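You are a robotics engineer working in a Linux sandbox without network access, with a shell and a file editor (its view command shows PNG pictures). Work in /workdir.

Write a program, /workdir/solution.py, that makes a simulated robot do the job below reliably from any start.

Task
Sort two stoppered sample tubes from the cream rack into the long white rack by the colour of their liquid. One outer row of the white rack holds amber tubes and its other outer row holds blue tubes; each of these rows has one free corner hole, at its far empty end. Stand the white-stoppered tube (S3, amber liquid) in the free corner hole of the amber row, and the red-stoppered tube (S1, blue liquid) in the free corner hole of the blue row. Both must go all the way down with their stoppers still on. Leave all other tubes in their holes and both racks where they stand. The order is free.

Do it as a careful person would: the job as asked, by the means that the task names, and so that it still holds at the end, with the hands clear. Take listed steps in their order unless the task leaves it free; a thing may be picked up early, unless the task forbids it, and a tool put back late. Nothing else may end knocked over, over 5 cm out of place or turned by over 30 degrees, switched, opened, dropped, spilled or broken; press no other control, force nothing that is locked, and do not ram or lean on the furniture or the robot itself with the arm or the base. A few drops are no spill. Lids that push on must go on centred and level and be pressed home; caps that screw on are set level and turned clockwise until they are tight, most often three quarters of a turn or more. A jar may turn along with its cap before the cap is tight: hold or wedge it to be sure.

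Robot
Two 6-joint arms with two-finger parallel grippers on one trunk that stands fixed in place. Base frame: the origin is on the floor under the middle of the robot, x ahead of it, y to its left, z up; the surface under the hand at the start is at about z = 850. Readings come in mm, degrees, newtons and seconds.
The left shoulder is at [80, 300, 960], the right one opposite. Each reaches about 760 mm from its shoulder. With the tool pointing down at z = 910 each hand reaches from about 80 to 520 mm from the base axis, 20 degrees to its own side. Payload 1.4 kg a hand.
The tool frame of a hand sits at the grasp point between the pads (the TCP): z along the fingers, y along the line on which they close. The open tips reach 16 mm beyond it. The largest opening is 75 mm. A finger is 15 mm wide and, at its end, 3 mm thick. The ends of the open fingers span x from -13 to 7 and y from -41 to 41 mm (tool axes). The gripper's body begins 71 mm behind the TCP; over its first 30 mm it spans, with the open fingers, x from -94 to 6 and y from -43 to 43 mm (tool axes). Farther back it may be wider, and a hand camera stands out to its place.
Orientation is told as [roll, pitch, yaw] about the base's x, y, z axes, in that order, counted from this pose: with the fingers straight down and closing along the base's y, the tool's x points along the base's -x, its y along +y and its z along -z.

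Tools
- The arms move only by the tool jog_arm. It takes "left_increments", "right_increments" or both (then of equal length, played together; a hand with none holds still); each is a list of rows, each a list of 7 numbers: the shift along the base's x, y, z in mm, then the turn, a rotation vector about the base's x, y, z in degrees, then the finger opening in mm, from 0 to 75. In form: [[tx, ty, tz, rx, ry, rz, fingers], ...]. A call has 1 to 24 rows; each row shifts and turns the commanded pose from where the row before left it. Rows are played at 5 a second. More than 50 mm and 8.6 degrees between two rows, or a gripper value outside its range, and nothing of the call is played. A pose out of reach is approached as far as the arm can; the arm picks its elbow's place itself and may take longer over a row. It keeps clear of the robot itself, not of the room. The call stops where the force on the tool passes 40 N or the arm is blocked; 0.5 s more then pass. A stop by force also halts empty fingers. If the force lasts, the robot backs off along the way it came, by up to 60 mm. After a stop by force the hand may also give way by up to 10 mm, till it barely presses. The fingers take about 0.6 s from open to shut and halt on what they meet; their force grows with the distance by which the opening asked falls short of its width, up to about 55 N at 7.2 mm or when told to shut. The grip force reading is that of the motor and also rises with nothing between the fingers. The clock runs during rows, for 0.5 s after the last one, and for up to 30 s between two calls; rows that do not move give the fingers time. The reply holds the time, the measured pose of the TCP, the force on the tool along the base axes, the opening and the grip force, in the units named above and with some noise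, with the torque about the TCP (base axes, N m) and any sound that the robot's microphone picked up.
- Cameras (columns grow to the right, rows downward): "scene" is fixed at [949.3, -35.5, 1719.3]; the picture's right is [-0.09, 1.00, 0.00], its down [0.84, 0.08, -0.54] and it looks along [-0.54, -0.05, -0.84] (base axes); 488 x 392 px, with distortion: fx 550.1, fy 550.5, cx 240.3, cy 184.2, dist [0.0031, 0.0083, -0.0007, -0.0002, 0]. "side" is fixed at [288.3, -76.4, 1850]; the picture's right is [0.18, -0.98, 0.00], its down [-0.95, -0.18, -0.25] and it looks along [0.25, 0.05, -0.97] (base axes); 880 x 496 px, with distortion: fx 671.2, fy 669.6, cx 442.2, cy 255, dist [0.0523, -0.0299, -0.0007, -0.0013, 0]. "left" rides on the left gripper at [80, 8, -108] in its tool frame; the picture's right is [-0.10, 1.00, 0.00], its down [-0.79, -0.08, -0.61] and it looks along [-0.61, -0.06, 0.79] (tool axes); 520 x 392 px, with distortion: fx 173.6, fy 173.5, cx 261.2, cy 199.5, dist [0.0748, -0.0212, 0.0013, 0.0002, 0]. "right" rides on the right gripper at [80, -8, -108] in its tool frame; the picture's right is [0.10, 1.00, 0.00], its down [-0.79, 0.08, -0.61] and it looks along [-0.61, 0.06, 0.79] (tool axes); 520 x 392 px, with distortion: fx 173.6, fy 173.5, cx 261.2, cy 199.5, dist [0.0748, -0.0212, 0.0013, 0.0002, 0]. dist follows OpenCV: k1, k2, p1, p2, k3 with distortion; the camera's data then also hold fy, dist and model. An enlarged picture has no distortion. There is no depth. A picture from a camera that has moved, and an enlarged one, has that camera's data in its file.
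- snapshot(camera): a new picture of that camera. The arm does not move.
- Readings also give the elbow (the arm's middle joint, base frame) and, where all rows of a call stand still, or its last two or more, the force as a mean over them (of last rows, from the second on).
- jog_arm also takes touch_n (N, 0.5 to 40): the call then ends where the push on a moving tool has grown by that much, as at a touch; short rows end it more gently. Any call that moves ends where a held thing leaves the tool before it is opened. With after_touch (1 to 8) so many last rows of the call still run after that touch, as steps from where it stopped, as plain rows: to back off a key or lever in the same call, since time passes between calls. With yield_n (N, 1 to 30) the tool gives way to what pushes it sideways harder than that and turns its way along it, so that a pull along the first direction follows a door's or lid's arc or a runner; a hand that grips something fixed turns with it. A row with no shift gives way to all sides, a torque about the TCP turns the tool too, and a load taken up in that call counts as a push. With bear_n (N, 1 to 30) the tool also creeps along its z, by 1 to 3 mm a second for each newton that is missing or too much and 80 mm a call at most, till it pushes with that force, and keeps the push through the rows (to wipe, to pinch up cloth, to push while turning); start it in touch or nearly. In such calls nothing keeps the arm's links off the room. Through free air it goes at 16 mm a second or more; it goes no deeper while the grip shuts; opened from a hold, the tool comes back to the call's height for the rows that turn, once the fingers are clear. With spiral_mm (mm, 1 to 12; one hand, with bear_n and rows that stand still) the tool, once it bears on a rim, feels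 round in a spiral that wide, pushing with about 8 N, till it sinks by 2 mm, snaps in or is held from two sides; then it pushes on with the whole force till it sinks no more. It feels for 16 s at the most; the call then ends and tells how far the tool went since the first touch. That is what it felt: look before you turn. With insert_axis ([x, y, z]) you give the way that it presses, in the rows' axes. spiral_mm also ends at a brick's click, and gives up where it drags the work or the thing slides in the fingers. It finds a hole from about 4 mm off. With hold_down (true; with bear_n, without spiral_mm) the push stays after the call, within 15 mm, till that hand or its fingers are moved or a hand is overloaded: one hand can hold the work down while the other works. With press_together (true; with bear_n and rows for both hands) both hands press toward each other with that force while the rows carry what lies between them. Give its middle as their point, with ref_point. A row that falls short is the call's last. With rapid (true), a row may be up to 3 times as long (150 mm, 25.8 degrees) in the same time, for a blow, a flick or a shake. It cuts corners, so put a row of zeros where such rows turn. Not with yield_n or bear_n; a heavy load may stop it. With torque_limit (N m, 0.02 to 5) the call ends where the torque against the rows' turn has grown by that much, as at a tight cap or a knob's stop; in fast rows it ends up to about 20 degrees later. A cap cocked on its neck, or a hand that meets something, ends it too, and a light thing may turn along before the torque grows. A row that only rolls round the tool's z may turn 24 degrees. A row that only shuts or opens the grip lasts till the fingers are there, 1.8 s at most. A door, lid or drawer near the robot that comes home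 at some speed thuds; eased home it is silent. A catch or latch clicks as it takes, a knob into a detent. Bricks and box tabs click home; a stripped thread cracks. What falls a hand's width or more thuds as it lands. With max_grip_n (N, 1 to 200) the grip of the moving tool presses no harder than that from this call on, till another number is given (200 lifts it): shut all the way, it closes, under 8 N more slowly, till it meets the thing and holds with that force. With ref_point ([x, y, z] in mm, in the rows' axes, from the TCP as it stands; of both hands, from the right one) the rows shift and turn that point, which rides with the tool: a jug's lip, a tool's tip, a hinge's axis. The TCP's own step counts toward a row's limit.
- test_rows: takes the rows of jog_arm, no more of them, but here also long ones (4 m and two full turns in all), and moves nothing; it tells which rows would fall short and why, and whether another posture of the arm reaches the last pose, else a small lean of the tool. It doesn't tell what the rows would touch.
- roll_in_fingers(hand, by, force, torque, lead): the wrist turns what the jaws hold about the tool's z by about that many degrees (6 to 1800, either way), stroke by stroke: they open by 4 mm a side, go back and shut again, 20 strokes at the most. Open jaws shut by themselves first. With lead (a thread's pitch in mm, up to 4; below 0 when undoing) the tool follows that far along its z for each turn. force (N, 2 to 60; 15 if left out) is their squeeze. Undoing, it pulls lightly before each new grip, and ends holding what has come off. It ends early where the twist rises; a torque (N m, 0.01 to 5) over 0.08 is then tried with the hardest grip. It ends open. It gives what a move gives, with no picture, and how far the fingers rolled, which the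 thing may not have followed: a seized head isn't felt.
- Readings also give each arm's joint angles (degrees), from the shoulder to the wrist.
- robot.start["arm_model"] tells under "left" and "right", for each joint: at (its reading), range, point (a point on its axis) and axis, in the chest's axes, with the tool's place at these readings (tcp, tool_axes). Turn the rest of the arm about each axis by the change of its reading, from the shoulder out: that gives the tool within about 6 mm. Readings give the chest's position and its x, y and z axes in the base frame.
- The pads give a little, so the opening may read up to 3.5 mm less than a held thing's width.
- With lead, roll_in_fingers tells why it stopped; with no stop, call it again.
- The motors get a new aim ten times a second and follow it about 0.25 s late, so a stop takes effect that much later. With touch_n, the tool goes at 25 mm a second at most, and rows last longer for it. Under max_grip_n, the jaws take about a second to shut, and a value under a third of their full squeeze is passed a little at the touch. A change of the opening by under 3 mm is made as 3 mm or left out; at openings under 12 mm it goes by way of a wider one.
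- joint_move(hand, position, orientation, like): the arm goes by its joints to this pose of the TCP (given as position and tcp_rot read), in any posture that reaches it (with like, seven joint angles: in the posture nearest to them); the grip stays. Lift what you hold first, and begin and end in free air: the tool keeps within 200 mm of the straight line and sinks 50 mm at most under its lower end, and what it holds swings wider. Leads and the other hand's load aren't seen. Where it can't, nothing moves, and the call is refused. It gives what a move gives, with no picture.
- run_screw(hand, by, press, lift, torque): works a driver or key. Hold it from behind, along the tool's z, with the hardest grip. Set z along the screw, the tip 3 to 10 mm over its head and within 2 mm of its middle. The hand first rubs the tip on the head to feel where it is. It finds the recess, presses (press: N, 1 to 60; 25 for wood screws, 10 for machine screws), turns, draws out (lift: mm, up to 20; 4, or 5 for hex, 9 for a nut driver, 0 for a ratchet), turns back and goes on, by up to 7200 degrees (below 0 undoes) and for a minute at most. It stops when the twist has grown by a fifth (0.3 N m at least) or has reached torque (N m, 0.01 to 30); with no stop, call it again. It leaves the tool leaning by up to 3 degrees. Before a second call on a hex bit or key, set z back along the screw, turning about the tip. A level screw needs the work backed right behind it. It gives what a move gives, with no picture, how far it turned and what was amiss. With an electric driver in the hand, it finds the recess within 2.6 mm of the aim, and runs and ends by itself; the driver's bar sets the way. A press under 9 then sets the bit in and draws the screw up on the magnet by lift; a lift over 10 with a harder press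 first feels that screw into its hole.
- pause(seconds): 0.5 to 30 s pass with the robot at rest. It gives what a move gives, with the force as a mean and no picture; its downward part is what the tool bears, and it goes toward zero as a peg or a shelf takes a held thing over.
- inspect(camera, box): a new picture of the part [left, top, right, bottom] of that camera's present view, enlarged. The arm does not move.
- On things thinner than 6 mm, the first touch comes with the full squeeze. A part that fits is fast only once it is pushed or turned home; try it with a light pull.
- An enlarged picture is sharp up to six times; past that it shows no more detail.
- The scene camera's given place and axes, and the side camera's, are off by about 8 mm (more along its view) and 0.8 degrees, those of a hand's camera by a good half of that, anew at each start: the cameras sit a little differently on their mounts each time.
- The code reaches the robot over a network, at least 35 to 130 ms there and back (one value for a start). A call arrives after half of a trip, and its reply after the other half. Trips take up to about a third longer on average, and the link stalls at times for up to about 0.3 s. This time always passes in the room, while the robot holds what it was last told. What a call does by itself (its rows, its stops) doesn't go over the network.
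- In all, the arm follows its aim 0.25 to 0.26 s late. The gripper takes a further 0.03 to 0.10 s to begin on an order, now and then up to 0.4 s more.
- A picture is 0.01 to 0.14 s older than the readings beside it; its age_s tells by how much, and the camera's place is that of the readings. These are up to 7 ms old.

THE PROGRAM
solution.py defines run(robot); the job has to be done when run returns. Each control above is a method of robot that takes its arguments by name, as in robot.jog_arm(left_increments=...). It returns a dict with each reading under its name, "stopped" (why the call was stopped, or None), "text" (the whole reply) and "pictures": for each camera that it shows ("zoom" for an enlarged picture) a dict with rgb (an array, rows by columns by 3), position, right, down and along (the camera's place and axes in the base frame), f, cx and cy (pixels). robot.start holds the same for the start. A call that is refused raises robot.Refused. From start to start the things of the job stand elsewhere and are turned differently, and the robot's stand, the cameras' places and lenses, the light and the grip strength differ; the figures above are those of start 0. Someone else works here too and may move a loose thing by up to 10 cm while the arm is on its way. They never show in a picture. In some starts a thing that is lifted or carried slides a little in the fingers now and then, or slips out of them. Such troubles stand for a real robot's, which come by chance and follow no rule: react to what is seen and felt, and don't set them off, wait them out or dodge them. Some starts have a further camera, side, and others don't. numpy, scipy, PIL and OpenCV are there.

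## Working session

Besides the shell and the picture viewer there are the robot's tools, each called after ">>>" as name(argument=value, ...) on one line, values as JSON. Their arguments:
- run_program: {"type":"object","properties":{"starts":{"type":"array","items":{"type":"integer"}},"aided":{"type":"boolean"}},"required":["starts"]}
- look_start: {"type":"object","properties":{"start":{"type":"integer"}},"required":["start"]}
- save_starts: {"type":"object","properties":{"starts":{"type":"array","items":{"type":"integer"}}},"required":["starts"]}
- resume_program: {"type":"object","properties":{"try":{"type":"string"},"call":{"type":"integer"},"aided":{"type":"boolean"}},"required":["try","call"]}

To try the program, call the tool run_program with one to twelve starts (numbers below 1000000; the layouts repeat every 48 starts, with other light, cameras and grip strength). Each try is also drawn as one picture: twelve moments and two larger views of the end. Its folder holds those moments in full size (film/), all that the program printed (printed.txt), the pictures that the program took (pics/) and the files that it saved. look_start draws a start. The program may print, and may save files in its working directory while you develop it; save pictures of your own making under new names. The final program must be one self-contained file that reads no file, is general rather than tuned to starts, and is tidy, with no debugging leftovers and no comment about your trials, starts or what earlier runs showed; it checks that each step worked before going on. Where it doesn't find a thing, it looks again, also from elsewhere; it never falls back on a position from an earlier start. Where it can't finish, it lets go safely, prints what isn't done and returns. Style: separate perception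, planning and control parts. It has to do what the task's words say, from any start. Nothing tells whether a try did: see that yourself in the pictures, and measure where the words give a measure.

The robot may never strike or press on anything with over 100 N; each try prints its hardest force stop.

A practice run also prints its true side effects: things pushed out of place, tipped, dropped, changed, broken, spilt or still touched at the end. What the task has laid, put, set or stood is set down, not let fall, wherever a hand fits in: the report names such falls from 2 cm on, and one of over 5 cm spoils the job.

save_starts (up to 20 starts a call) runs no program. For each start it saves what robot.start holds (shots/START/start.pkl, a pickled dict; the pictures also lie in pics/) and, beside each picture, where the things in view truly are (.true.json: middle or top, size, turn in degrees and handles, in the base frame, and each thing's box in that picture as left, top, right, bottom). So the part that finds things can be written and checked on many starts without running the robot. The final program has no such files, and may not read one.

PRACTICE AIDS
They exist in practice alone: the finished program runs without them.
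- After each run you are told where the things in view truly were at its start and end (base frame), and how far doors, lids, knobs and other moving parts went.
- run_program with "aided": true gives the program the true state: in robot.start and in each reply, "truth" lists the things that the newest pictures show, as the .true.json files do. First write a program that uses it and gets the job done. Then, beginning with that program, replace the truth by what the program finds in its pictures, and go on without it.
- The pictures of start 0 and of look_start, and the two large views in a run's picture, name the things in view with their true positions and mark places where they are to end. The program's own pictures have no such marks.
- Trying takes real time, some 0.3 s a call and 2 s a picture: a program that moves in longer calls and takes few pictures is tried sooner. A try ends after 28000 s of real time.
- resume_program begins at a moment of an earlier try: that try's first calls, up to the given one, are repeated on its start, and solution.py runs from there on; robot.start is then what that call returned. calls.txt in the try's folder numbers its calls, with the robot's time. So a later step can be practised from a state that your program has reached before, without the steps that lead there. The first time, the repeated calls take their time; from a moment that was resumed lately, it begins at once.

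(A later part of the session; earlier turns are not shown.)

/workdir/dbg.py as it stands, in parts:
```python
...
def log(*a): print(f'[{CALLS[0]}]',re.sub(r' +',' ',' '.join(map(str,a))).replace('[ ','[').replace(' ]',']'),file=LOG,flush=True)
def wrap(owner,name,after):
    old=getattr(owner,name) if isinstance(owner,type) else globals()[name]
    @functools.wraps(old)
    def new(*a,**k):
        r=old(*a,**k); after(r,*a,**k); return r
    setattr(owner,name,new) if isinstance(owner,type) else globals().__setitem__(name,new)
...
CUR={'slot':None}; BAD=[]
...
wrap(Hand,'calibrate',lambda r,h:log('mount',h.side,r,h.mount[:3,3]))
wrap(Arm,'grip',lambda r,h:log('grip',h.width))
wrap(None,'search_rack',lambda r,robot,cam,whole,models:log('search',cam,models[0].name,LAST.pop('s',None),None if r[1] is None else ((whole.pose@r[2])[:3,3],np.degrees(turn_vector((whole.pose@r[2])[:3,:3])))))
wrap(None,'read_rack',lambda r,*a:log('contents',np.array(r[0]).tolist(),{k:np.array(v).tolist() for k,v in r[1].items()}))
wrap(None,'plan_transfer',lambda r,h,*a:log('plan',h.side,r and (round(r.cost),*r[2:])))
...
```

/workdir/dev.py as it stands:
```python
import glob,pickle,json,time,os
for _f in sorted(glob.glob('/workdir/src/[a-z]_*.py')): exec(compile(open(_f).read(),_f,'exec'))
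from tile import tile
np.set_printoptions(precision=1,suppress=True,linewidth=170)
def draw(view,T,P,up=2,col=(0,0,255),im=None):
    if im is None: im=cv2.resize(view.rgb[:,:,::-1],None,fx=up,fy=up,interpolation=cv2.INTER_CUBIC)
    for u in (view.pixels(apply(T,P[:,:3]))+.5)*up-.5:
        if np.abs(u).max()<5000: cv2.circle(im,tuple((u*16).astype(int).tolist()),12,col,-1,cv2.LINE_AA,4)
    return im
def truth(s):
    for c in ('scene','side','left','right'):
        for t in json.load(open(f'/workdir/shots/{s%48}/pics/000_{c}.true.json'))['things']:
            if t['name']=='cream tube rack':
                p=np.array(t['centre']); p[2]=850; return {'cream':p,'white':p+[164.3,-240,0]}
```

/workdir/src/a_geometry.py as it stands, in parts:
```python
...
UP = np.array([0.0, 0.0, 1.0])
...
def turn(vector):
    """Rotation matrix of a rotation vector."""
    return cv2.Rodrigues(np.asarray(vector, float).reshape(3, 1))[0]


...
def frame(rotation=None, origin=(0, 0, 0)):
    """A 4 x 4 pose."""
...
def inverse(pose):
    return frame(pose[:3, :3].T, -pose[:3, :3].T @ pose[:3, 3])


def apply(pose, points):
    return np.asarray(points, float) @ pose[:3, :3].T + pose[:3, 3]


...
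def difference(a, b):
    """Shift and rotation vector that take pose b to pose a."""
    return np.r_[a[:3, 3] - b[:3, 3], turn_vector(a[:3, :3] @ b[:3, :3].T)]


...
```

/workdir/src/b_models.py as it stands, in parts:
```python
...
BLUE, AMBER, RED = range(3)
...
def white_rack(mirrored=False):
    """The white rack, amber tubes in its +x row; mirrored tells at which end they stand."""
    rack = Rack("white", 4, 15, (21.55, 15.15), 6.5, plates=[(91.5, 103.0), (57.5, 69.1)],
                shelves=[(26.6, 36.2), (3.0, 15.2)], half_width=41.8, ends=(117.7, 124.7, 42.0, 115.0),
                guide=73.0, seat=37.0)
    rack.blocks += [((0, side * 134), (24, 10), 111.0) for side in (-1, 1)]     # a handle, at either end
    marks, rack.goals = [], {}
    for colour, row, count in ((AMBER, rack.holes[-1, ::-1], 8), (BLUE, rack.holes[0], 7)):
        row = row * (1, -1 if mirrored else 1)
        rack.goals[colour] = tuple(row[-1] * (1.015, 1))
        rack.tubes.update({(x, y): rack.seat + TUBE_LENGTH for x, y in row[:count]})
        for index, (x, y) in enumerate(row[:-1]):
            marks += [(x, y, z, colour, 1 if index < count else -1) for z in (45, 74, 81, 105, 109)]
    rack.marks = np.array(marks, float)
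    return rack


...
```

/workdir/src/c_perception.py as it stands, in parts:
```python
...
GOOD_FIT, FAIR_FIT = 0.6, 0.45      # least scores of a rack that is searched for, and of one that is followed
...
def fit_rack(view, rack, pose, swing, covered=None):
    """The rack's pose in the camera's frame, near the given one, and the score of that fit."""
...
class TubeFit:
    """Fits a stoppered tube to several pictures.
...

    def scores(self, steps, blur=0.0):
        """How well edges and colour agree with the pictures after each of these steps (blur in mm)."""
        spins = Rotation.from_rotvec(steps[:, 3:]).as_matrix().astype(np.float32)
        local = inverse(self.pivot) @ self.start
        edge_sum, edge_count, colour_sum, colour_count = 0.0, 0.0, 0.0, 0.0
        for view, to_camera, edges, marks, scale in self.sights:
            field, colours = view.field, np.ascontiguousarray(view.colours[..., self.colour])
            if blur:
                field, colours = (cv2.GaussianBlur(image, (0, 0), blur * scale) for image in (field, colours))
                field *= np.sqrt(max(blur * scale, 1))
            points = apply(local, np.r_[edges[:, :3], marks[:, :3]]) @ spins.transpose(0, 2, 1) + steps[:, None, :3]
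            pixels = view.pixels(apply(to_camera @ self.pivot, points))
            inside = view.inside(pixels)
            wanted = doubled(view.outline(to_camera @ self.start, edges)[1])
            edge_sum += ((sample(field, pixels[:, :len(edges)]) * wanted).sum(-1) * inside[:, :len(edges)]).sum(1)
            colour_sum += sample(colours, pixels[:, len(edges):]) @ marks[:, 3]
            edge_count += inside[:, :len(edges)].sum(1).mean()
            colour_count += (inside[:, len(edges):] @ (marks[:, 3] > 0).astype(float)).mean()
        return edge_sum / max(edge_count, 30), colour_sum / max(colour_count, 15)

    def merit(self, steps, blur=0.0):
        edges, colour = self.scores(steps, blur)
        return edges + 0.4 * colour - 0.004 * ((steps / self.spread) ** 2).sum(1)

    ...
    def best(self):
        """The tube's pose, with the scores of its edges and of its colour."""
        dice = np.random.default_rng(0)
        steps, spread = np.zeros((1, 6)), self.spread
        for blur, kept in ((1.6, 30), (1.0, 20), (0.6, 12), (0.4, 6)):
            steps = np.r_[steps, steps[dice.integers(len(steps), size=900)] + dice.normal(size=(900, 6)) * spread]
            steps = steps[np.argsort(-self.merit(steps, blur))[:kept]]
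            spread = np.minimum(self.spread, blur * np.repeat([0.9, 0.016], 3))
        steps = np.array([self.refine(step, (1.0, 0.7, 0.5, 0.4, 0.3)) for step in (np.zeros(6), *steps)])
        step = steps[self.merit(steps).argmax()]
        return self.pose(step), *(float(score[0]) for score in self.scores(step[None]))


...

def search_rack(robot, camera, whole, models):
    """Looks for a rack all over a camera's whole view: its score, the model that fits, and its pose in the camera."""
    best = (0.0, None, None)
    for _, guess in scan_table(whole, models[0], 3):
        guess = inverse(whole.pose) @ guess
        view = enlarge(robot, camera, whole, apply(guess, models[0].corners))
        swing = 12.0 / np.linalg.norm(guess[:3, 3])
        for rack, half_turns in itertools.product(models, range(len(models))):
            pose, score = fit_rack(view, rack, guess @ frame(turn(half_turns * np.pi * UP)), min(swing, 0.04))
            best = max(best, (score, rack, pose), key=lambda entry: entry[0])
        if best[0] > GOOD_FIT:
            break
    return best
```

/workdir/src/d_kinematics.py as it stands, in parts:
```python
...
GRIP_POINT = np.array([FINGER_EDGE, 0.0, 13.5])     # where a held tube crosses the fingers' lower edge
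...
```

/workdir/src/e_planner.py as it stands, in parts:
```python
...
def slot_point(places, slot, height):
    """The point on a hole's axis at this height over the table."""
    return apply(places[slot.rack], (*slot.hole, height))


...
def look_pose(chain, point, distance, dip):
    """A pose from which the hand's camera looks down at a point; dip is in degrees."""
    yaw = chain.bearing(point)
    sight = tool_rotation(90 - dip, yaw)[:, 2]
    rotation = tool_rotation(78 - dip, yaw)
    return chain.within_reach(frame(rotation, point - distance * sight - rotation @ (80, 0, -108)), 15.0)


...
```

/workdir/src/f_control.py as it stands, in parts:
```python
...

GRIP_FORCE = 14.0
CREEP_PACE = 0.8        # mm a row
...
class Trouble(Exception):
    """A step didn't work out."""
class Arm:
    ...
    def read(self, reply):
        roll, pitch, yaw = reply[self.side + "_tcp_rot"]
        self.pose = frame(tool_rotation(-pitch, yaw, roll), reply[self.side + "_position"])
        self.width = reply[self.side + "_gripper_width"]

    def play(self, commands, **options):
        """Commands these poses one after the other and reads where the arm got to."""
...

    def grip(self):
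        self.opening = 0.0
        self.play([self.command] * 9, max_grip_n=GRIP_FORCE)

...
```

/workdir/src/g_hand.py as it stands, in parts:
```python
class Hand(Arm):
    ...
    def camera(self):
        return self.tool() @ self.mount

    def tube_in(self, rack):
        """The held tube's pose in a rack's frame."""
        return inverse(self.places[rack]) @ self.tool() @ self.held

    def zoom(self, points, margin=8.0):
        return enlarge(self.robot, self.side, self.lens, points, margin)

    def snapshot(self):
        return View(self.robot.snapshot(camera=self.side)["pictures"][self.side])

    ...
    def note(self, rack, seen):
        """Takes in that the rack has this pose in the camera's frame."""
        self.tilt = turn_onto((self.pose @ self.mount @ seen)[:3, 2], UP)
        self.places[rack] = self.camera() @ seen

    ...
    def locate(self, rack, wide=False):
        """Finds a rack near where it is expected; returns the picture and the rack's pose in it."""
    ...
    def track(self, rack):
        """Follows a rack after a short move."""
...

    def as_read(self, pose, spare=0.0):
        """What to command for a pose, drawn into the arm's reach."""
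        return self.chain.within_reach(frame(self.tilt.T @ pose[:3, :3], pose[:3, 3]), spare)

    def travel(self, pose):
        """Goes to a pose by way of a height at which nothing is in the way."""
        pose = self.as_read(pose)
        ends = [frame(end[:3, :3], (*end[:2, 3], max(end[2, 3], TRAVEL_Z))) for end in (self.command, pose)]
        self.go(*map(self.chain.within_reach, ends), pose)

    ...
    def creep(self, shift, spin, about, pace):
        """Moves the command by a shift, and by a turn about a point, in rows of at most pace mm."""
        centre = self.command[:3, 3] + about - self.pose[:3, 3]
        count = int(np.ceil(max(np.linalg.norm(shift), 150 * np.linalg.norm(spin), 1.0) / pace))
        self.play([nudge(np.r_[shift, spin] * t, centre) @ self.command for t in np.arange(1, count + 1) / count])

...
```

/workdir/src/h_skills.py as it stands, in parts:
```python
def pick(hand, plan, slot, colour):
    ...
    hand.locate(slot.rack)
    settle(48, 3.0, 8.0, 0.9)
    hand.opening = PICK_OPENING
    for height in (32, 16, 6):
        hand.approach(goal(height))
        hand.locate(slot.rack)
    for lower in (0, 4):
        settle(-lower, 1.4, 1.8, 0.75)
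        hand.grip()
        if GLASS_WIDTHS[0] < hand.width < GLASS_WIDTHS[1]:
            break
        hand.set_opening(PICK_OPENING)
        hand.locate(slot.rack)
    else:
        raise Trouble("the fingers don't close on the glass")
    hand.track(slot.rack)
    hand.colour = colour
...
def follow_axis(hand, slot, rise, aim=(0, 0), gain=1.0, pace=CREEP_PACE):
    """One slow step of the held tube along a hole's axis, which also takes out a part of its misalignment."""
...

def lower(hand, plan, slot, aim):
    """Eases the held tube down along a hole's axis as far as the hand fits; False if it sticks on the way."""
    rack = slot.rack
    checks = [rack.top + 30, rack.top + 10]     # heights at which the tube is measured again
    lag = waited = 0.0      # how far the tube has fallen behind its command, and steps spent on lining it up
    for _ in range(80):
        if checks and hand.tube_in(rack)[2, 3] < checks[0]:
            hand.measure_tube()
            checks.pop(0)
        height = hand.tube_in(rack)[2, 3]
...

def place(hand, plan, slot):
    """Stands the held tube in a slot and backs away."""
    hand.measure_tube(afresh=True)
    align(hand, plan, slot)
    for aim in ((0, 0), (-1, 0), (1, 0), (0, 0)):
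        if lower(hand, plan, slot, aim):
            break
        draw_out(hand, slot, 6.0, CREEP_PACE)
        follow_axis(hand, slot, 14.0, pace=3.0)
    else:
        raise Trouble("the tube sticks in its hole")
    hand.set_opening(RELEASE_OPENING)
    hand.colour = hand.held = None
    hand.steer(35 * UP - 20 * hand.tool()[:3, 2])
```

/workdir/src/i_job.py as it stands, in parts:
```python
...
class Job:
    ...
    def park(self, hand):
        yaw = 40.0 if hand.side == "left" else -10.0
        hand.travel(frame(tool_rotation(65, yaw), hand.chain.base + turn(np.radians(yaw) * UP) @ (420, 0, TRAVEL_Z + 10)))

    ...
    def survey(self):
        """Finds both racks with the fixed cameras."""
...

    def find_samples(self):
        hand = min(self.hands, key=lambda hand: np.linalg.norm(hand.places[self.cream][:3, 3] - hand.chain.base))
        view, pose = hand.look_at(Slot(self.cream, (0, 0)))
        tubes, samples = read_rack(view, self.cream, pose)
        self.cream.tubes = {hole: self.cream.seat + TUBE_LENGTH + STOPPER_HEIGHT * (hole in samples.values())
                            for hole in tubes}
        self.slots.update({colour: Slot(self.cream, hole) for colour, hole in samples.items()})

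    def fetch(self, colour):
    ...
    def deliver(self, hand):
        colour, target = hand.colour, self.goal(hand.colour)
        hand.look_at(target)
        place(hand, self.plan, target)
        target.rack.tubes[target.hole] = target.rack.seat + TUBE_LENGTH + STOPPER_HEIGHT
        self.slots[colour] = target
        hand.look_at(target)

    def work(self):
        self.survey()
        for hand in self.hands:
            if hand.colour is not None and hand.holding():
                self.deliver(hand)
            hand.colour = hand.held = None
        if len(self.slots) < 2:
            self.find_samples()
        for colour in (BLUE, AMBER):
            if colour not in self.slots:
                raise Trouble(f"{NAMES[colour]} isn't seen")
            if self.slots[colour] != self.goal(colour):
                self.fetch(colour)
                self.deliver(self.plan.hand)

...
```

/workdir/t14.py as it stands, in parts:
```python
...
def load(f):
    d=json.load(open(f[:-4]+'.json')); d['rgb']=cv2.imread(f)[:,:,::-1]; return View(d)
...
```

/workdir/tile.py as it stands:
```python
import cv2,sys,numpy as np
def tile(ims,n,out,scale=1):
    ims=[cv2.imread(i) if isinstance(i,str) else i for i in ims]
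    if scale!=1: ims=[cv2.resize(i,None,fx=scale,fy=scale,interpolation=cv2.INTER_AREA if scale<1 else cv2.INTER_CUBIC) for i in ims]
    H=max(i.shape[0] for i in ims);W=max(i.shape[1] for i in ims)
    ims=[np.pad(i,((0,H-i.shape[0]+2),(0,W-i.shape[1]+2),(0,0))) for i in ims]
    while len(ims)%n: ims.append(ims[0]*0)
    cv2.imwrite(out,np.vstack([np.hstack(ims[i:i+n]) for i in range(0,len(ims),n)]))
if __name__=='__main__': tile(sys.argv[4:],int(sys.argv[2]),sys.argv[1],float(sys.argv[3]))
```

View /workdir/v/a.png

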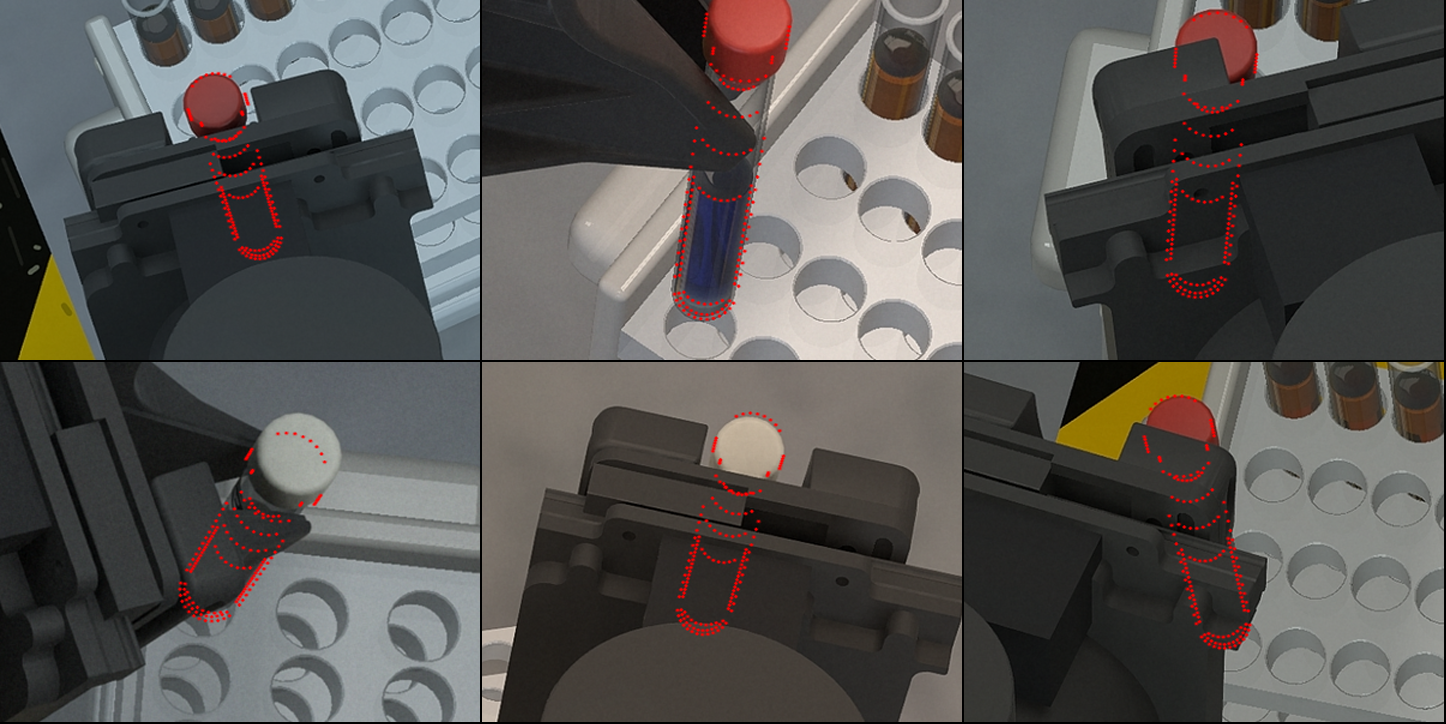

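```bash
cd /workdir; cat t15.py; cat > t21.py <<'EOF'
from dev import *
for s in range(40):
    st=pickle.load(open(f'shots/{s}/start.pkl','rb')); c=truth(s)['cream']; o=f'{s:2d} c {c[0]:.0f} {c[1]:.0f} |'
    for name,p in (('S1',c+(-13,65,0)),('B',c+(132,-134,0)),('S3',c+(-13,13,0)),('A',c+(196.6,-346,0))):
        o+=f' {name} '+'/'.join(f'{np.linalg.norm((p-(80,y,0))[:2]):.0f}' for y in (300,-300))
    print(o)
m=st['arm_model']['left']; print(m['range'], m['at'])
EOF
python3 t21.py
```

```text
from dev import *
import types
cream,white=cream_rack(),white_rack()
cream.tubes={(-13.,65.):116,(-13.,13.):116,(-13.,-65.):105,(13.,39.):105,(13.,-13.):105}
st=pickle.load(open('shots/0/start.pkl','rb'))
h=types.SimpleNamespace(chain=Chain(st,'right'),camera_y=-8)
print(h.chain.link,h.chain.hub,h.chain.span)
for s in (31,5,37,27):
    tr=truth(s); places={r:frame(None,tr[r.name]) for r in (cream,white)}
    src,tg=Slot(cream,(-13.,13.)),Slot(white,white.goals[AMBER]); b=slot_point(places,src,5); print(s,tr)
    for p in (70,74,78,82,86,90,94,98,102):
        g=grip_pose(h.chain,b,p,0); held=inverse(g)@frame(None,b); o=f' p{p} pick sp {h.chain.spare_reach(g):4.0f} up55 {h.chain.spare_reach(frame(None,55*UP)@g):4.0f} room {clearance(g,gripper_points(30,-8),places,src):4.0f} |'
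        for a in (0,8,16):
            r=release_height(h.chain,-8,places,tg,held,a); sp=[h.chain.spare_reach(carry_pose(h.chain,slot_point(places,tg,z),held,a)) for z in (37+r,108,140)]
            o+=f'  a{a} r{r:3.0f} sp {np.round(sp).astype(int)}'
        print(o)
 0 c 500 97 | S1 430/616 B 647/611 S3 449/578 A 826/619
 1 c 572 190 | S1 481/733 B 670/718 S3 489/695 A 826/703
 2 c 450 233 | S1 357/696 B 541/641 S3 361/652 A 701/597
 3 c 546 190 | S1 455/716 B 646/696 S3 463/677 A 804/678
 4 c 450 63 | S1 396/557 B 624/552 S3 421/518 A 813/567
 5 c 624 90 | S1 550/699 B 758/723 S3 566/667 A 926/742
 6 c 450 263 | S1 358/722 B 530/660 S3 358/678 A 684/607
 7 c 450 391 | S1 390/836 B 504/750 S3 372/789 A 621/663
 8 c 450 142 | S1 369/620 B 581/589 S3 385/578 A 758/575
 9 c 396 140 | S1 318/589 B 536/543 S3 337/545 A 720/521
10 c 450 104 | S1 380/589 B 601/570 S3 401/549 A 784/570
11 c 450 201 | S1 359/669 B 553/622 S3 367/626 A 720/587
12 c 500 237 | S1 407/727 B 586/683 S3 410/684 A 740/646
13 c 379 190 | S1 290/624 B 495/559 S3 302/579 A 673/516
14 c 450 247 | S1 357/709 B 536/650 S3 359/664 A 693/601
15 c 450 117 | S1 376/600 B 594/576 S3 395/559 A 775/571
16 c 450 267 | S1 358/726 B 529/663 S3 358/681 A 682/608
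17 c 517 90 | S1 448/622 B 665/624 S3 468/585 A 843/635
18 c 450 119 | S1 375/601 B 593/577 S3 395/560 A 774/571
19 c 467 190 | S1 377/669 B 573/629 S3 386/627 A 741/601
20 c 450 122 | S1 374/604 B 591/579 S3 393/563 A 772/572
21 c 408 190 | S1 318/638 B 521/582 S3 330/593 A 695/544
22 c 450 132 | S1 372/612 B 586/584 S3 389/571 A 765/573
23 c 445 240 | S1 352/700 B 534/642 S3 355/656 A 693/594
24 c 450 119 | S1 375/601 B 593/577 S3 395/560 A 774/571
25 c 488 140 | S1 406/641 B 615/621 S3 421/601 A 788/612
26 c 450 423 | S1 403/865 B 502/774 S3 382/818 A 609/681
27 c 625 190 | S1 534/769 B 720/765 S3 541/732 A 871/755
28 c 450 126 | S1 373/607 B 589/581 S3 392/566 A 769/572
29 c 543 190 | S1 452/715 B 643/693 S3 460/675 A 802/675
30 c 450 325 | S1 368/777 B 514/702 S3 359/731 A 651/632
31 c 587 240 | S1 494/781 B 668/757 S3 496/742 A 812/730
32 c 450 344 | S1 373/794 B 510/716 S3 362/748 A 642/640
33 c 387 190 | S1 297/628 B 502/565 S3 310/583 A 679/524
34 c 450 145 | S1 368/623 B 579/591 S3 384/581 A 756/575
35 c 580 90 | S1 508/666 B 720/682 S3 525/632 A 891/698
36 c 450 262 | S1 358/722 B 531/660 S3 358/677 A 684/606
37 c 621 190 | S1 530/766 B 716/761 S3 537/729 A 867/752
38 c 450 147 | S1 368/624 B 578/592 S3 383/582 A 755/576
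39 c 552 190 | S1 461/720 B 651/701 S3 469/681 A 809/684
[[-148.0, 173.0], [-88.0, 118.0], [0.0, 0.0], [2.0, 175.0], [-88.0, 88.0], [2.0, 178.0], [-118.0, 118.0]] [0.14, 26.58, 0.0, 92.72, 61.5, 89.47, -0.34]
```

```bash
cd /workdir; git add -A src dbg.py >/dev/null 2>&1; git commit -qm wip2; python3 - <<'EOF'
import re
def sub(f,a,b,c=1):
    s=open(f).read(); assert a in s,(f,a); open(f,'w').write(s.replace(a,b,c))
sub('src/b_models.py',"tuple(row[-1] * (1.015, 1))","tuple(row[-1])")
# perception: per-sight scores, model choice
sub('src/c_perception.py','''        """How well edges and colour agree with the pictures after each of these steps (blur in mm)."""''','''        """How well edges and colour agree with the sights after each of these steps (blur in mm)."""''')
sub('src/c_perception.py','''    def scores(self, steps, blur=0.0):''','''    def scores(self, steps, sights, blur=0.0):''')
sub('src/c_perception.py','''        for view, to_camera, edges, marks, scale in self.sights:
            field, colours''','''        for view, to_camera, edges, marks, scale in sights:
            field, colours''')
sub('src/c_perception.py','''self.scores(steps, blur)''','''self.scores(steps, self.sights, blur)''')
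sub('src/c_perception.py','''        """The tube's pose, with the scores of its edges and of its colour."""''','''        """The tube's pose, the score of its edges in the worst sight, and that of its colour."""''')
sub('src/c_perception.py','''        step = steps[self.merit(steps).argmax()]
        return self.pose(step), *(float(score[0]) for score in self.scores(step[None]))''','''        step = steps[None, self.merit(steps).argmax()]
        edges = min(self.scores(step, [sight])[0][0] for sight in self.sights)
        return self.pose(step[0]), edges, self.scores(step, self.sights)[1][0]''')
sub('src/c_perception.py','''def search_rack(''','''def best_model(view, models, pose, swing):
    """Fits each model of a rack, either way round if there are several: the best score, its model and its pose."""
    ways = [pose @ frame(turn(half_turns * np.pi * UP)) for half_turns in range(len(models))]
    fits = [(rack, *fit_rack(view, rack, way, swing)) for rack, way in itertools.product(models, ways)]
    rack, pose, score = max(fits, key=lambda fit: fit[2])
    return score, rack, pose


def search_rack(''')
sub('src/c_perception.py','''        swing = 12.0 / np.linalg.norm(guess[:3, 3])
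        for rack, half_turns in itertools.product(models, range(len(models))):
            pose, score = fit_rack(view, rack, guess @ frame(turn(half_turns * np.pi * UP)), min(swing, 0.04))
            best = max(best, (score, rack, pose), key=lambda entry: entry[0])
''','''        swing = min(12.0 / np.linalg.norm(guess[:3, 3]), 0.04)
        best = max(best, best_model(view, models, guess, swing), key=lambda entry: entry[0])
''')
sub('src/f_control.py','GRIP_FORCE = 14.0','FIRM_GRIP, LIGHT_GRIP = 14.0, 3.0')
sub('src/f_control.py','''    def grip(self):
        self.opening = 0.0
        self.play([self.command] * 9, max_grip_n=GRIP_FORCE)''','''    def grip(self, force):
        rows = 3 if self.opening == 0 else 9
        self.opening = 0.0
        self.play([self.command] * rows, max_grip_n=force)''')
sub('src/h_skills.py','hand.grip()','hand.grip(FIRM_GRIP)')
sub('dbg.py',"lambda r,h:log('grip',h.width)","lambda r,h,f:log('grip',f,h.width)")
sub('src/g_hand.py','''    def as_read(''','''    def sight(self, rack, points):
        """An enlarged picture of points in a rack's frame, and the camera's pose in that frame."""
        pose = inverse(self.camera()) @ self.places[rack]
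        return self.zoom(apply(pose, points), 4.0), inverse(pose)

    def cross_check(self, watcher, rack):
        """Measures the held tube against a rack with this hand's camera and another's, which gives its depth."""
        tube = self.tube_in(rack)
        ends = apply(tube, np.outer((-8, 118), UP))
        sights = [hand.sight(rack, ends) for hand in (self, watcher)]
        spread = (1.2, 1.2, 1.5, 0.02, 0.02, 0.001)
        tube, edges, _ = TubeFit(sights, self.colour, tube, tube @ frame(None, 75 * UP), spread, rack.hidden).best()
        if edges < 0.35:
            raise Trouble("the two cameras don't agree on the tube")
        self.held = inverse(self.tool()) @ self.places[rack] @ tube

    def watch(self, slot):
        """Goes to where the camera sees a slot and a tube over it from the side, clear of the other hand."""
        self.travel(look_pose(self.chain, slot_point(self.places, slot, slot.rack.top + 40), 370.0, 26.0))
        self.locate(slot.rack, wide=True)

    def as_read(''')
sub('src/h_skills.py','def lower(hand, plan, slot, aim):','def lower(hand, watcher, plan, slot, aim):')
sub('src/h_skills.py','def place(hand, plan, slot):','def place(hand, watcher, plan, slot):')
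sub('src/h_skills.py','lower(hand, plan, slot, aim):\n            break','lower(hand, watcher, plan, slot, aim):\n            break')
sub('src/i_job.py','''        place(hand, self.plan, target)''','''        watcher = next(other for other in self.hands if other is not hand)
        watcher.watch(target)
        place(hand, watcher, self.plan, target)''')
sub('src/i_job.py','''    def find_samples(self):''','''    def nearest_hand(self, rack):
        return min(self.hands, key=lambda hand: np.linalg.norm(hand.places[rack][:3, 3] - hand.chain.base))

    def read_rows(self):
        """Sees from near by which row of the white rack holds which colour, and at which end."""
        hand = self.nearest_hand(self.white)
        place = hand.places[self.white]
        hand.travel(look_pose(hand.chain, apply(place, 80 * UP), 300.0, 33.0))
        models = [white_rack(), white_rack(mirrored=True)]
        _, rack, pose = best_model(hand.snapshot(), models, inverse(hand.camera()) @ place, 0.2)
        score, rack, pose = best_model(hand.zoom(apply(pose, rack.corners)), models, pose, 0.02)
        if score < GOOD_FIT:
            raise Trouble("the white rack's rows aren't made out")
        if (hand.camera() @ pose)[:3, 0] @ place[:3, 0] < 0:
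            place = place @ frame(turn(np.pi * UP))
        for other in self.hands:
            del other.places[self.white]
            other.places[rack] = place
        hand.note(rack, pose)
        self.white = rack
        self.park(hand)

    def find_samples(self):''')
sub('src/i_job.py','''        hand = min(self.hands, key=lambda hand: np.linalg.norm(hand.places[self.cream][:3, 3] - hand.chain.base))
''','''        hand = self.nearest_hand(self.cream)
''')
sub('src/i_job.py','''        if len(self.slots) < 2:
''','''        if len(self.slots) < 2:
            self.read_rows()
''')
sub('dbg.py',"wrap(None,'read_rack'","wrap(None,'best_model',lambda r,*a:log('models',LAST.pop('s',None)))\nwrap(None,'read_rack'")
EOF
cat > exp11.py <<'EOF'

# ---- experiment: probe the physical hole with a light grip
def show(hand,watcher,slot,tag):
    hand.cross_check(watcher,slot.rack); T=hand.tube_in(slot.rack); h=np.r_[slot.hole,slot.rack.top]; z=T[2,3]-h[2]
    at=lambda l:(apply(T,l*UP)-h)[:2]
    tool=inverse(hand.places[slot.rack])@hand.tool()
    log('M',tag,'z',round(z,1),'tip',at(6),'plate',at(max(-z-5,6)),'grip',at(78),'tcp',apply(tool,GRIP_POINT)-h,'lead',difference(hand.command,hand.pose)[:3],'w',hand.width)
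    return z
def drift(watcher,slot):
    old=watcher.places[slot.rack]; tilt=watcher.tilt; e=inverse(watcher.camera())@old; watcher.track(slot.rack); n=inverse(watcher.camera())@watcher.places[slot.rack]
    h=np.r_[slot.hole,slot.rack.top]; log('drift',np.round(apply(inverse(e)@n,h)-h,2).tolist(),np.round(apply(inverse(e)@n,h+110*UP)-h-110*UP,2).tolist())
def down_to(hand,watcher,slot,goal,step):
    for _ in range(14):
        z=show(hand,watcher,slot,'down')
        if z<goal+1: break
        follow_axis(hand,slot,-min(step,(z-goal)*.6+.5))
def probe(hand,watcher,slot,dirs,n):
    for d in dirs:
        for k in [1.5]*n+[-1.5*n]:
            hand.creep(np.r_[d,0]*k,np.zeros(3),hand.pose[:3,3],.6); hand.track(slot.rack); show(hand,watcher,slot,str(d))
def lower(hand,watcher,plan,slot,aim):
    CUR['slot']=slot; drift(watcher,slot)
    down_to(hand,watcher,slot,7,6); drift(watcher,slot); hand.grip(LIGHT_GRIP); hand.track(slot.rack)
    down_to(hand,watcher,slot,-14,2.5); drift(watcher,slot)
    probe(hand,watcher,slot,((1,0),(-1,0),(0,1),(0,-1)),3)
    for _ in range(3): follow_axis(hand,slot,-.7); show(hand,watcher,slot,'centre')
    down_to(hand,watcher,slot,-42,2.5); drift(watcher,slot)
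    raise SystemExit
def work(self):
    self.survey(); self.read_rows(); self.find_samples()
    colour=AMBER if int(round(self.robot.start['truth_cy'])) in AMBER_AT else BLUE
    self.fetch(colour); self.deliver(self.plan.hand)
Job.work=work
AMBER_AT=(63,423,325)
_run2=run
def run(robot):
    tr=robot.start['truth']; tr=tr['things'] if isinstance(tr,dict) else tr
    robot.start['truth_cy']=[t for t in tr if t['name']=='cream tube rack'][0]['centre'][1]
    try: _run2(robot)
    except SystemExit: pass
EOF
./mk.sh dbg.py exp11.py
```

```text
bash: git: command not found
```

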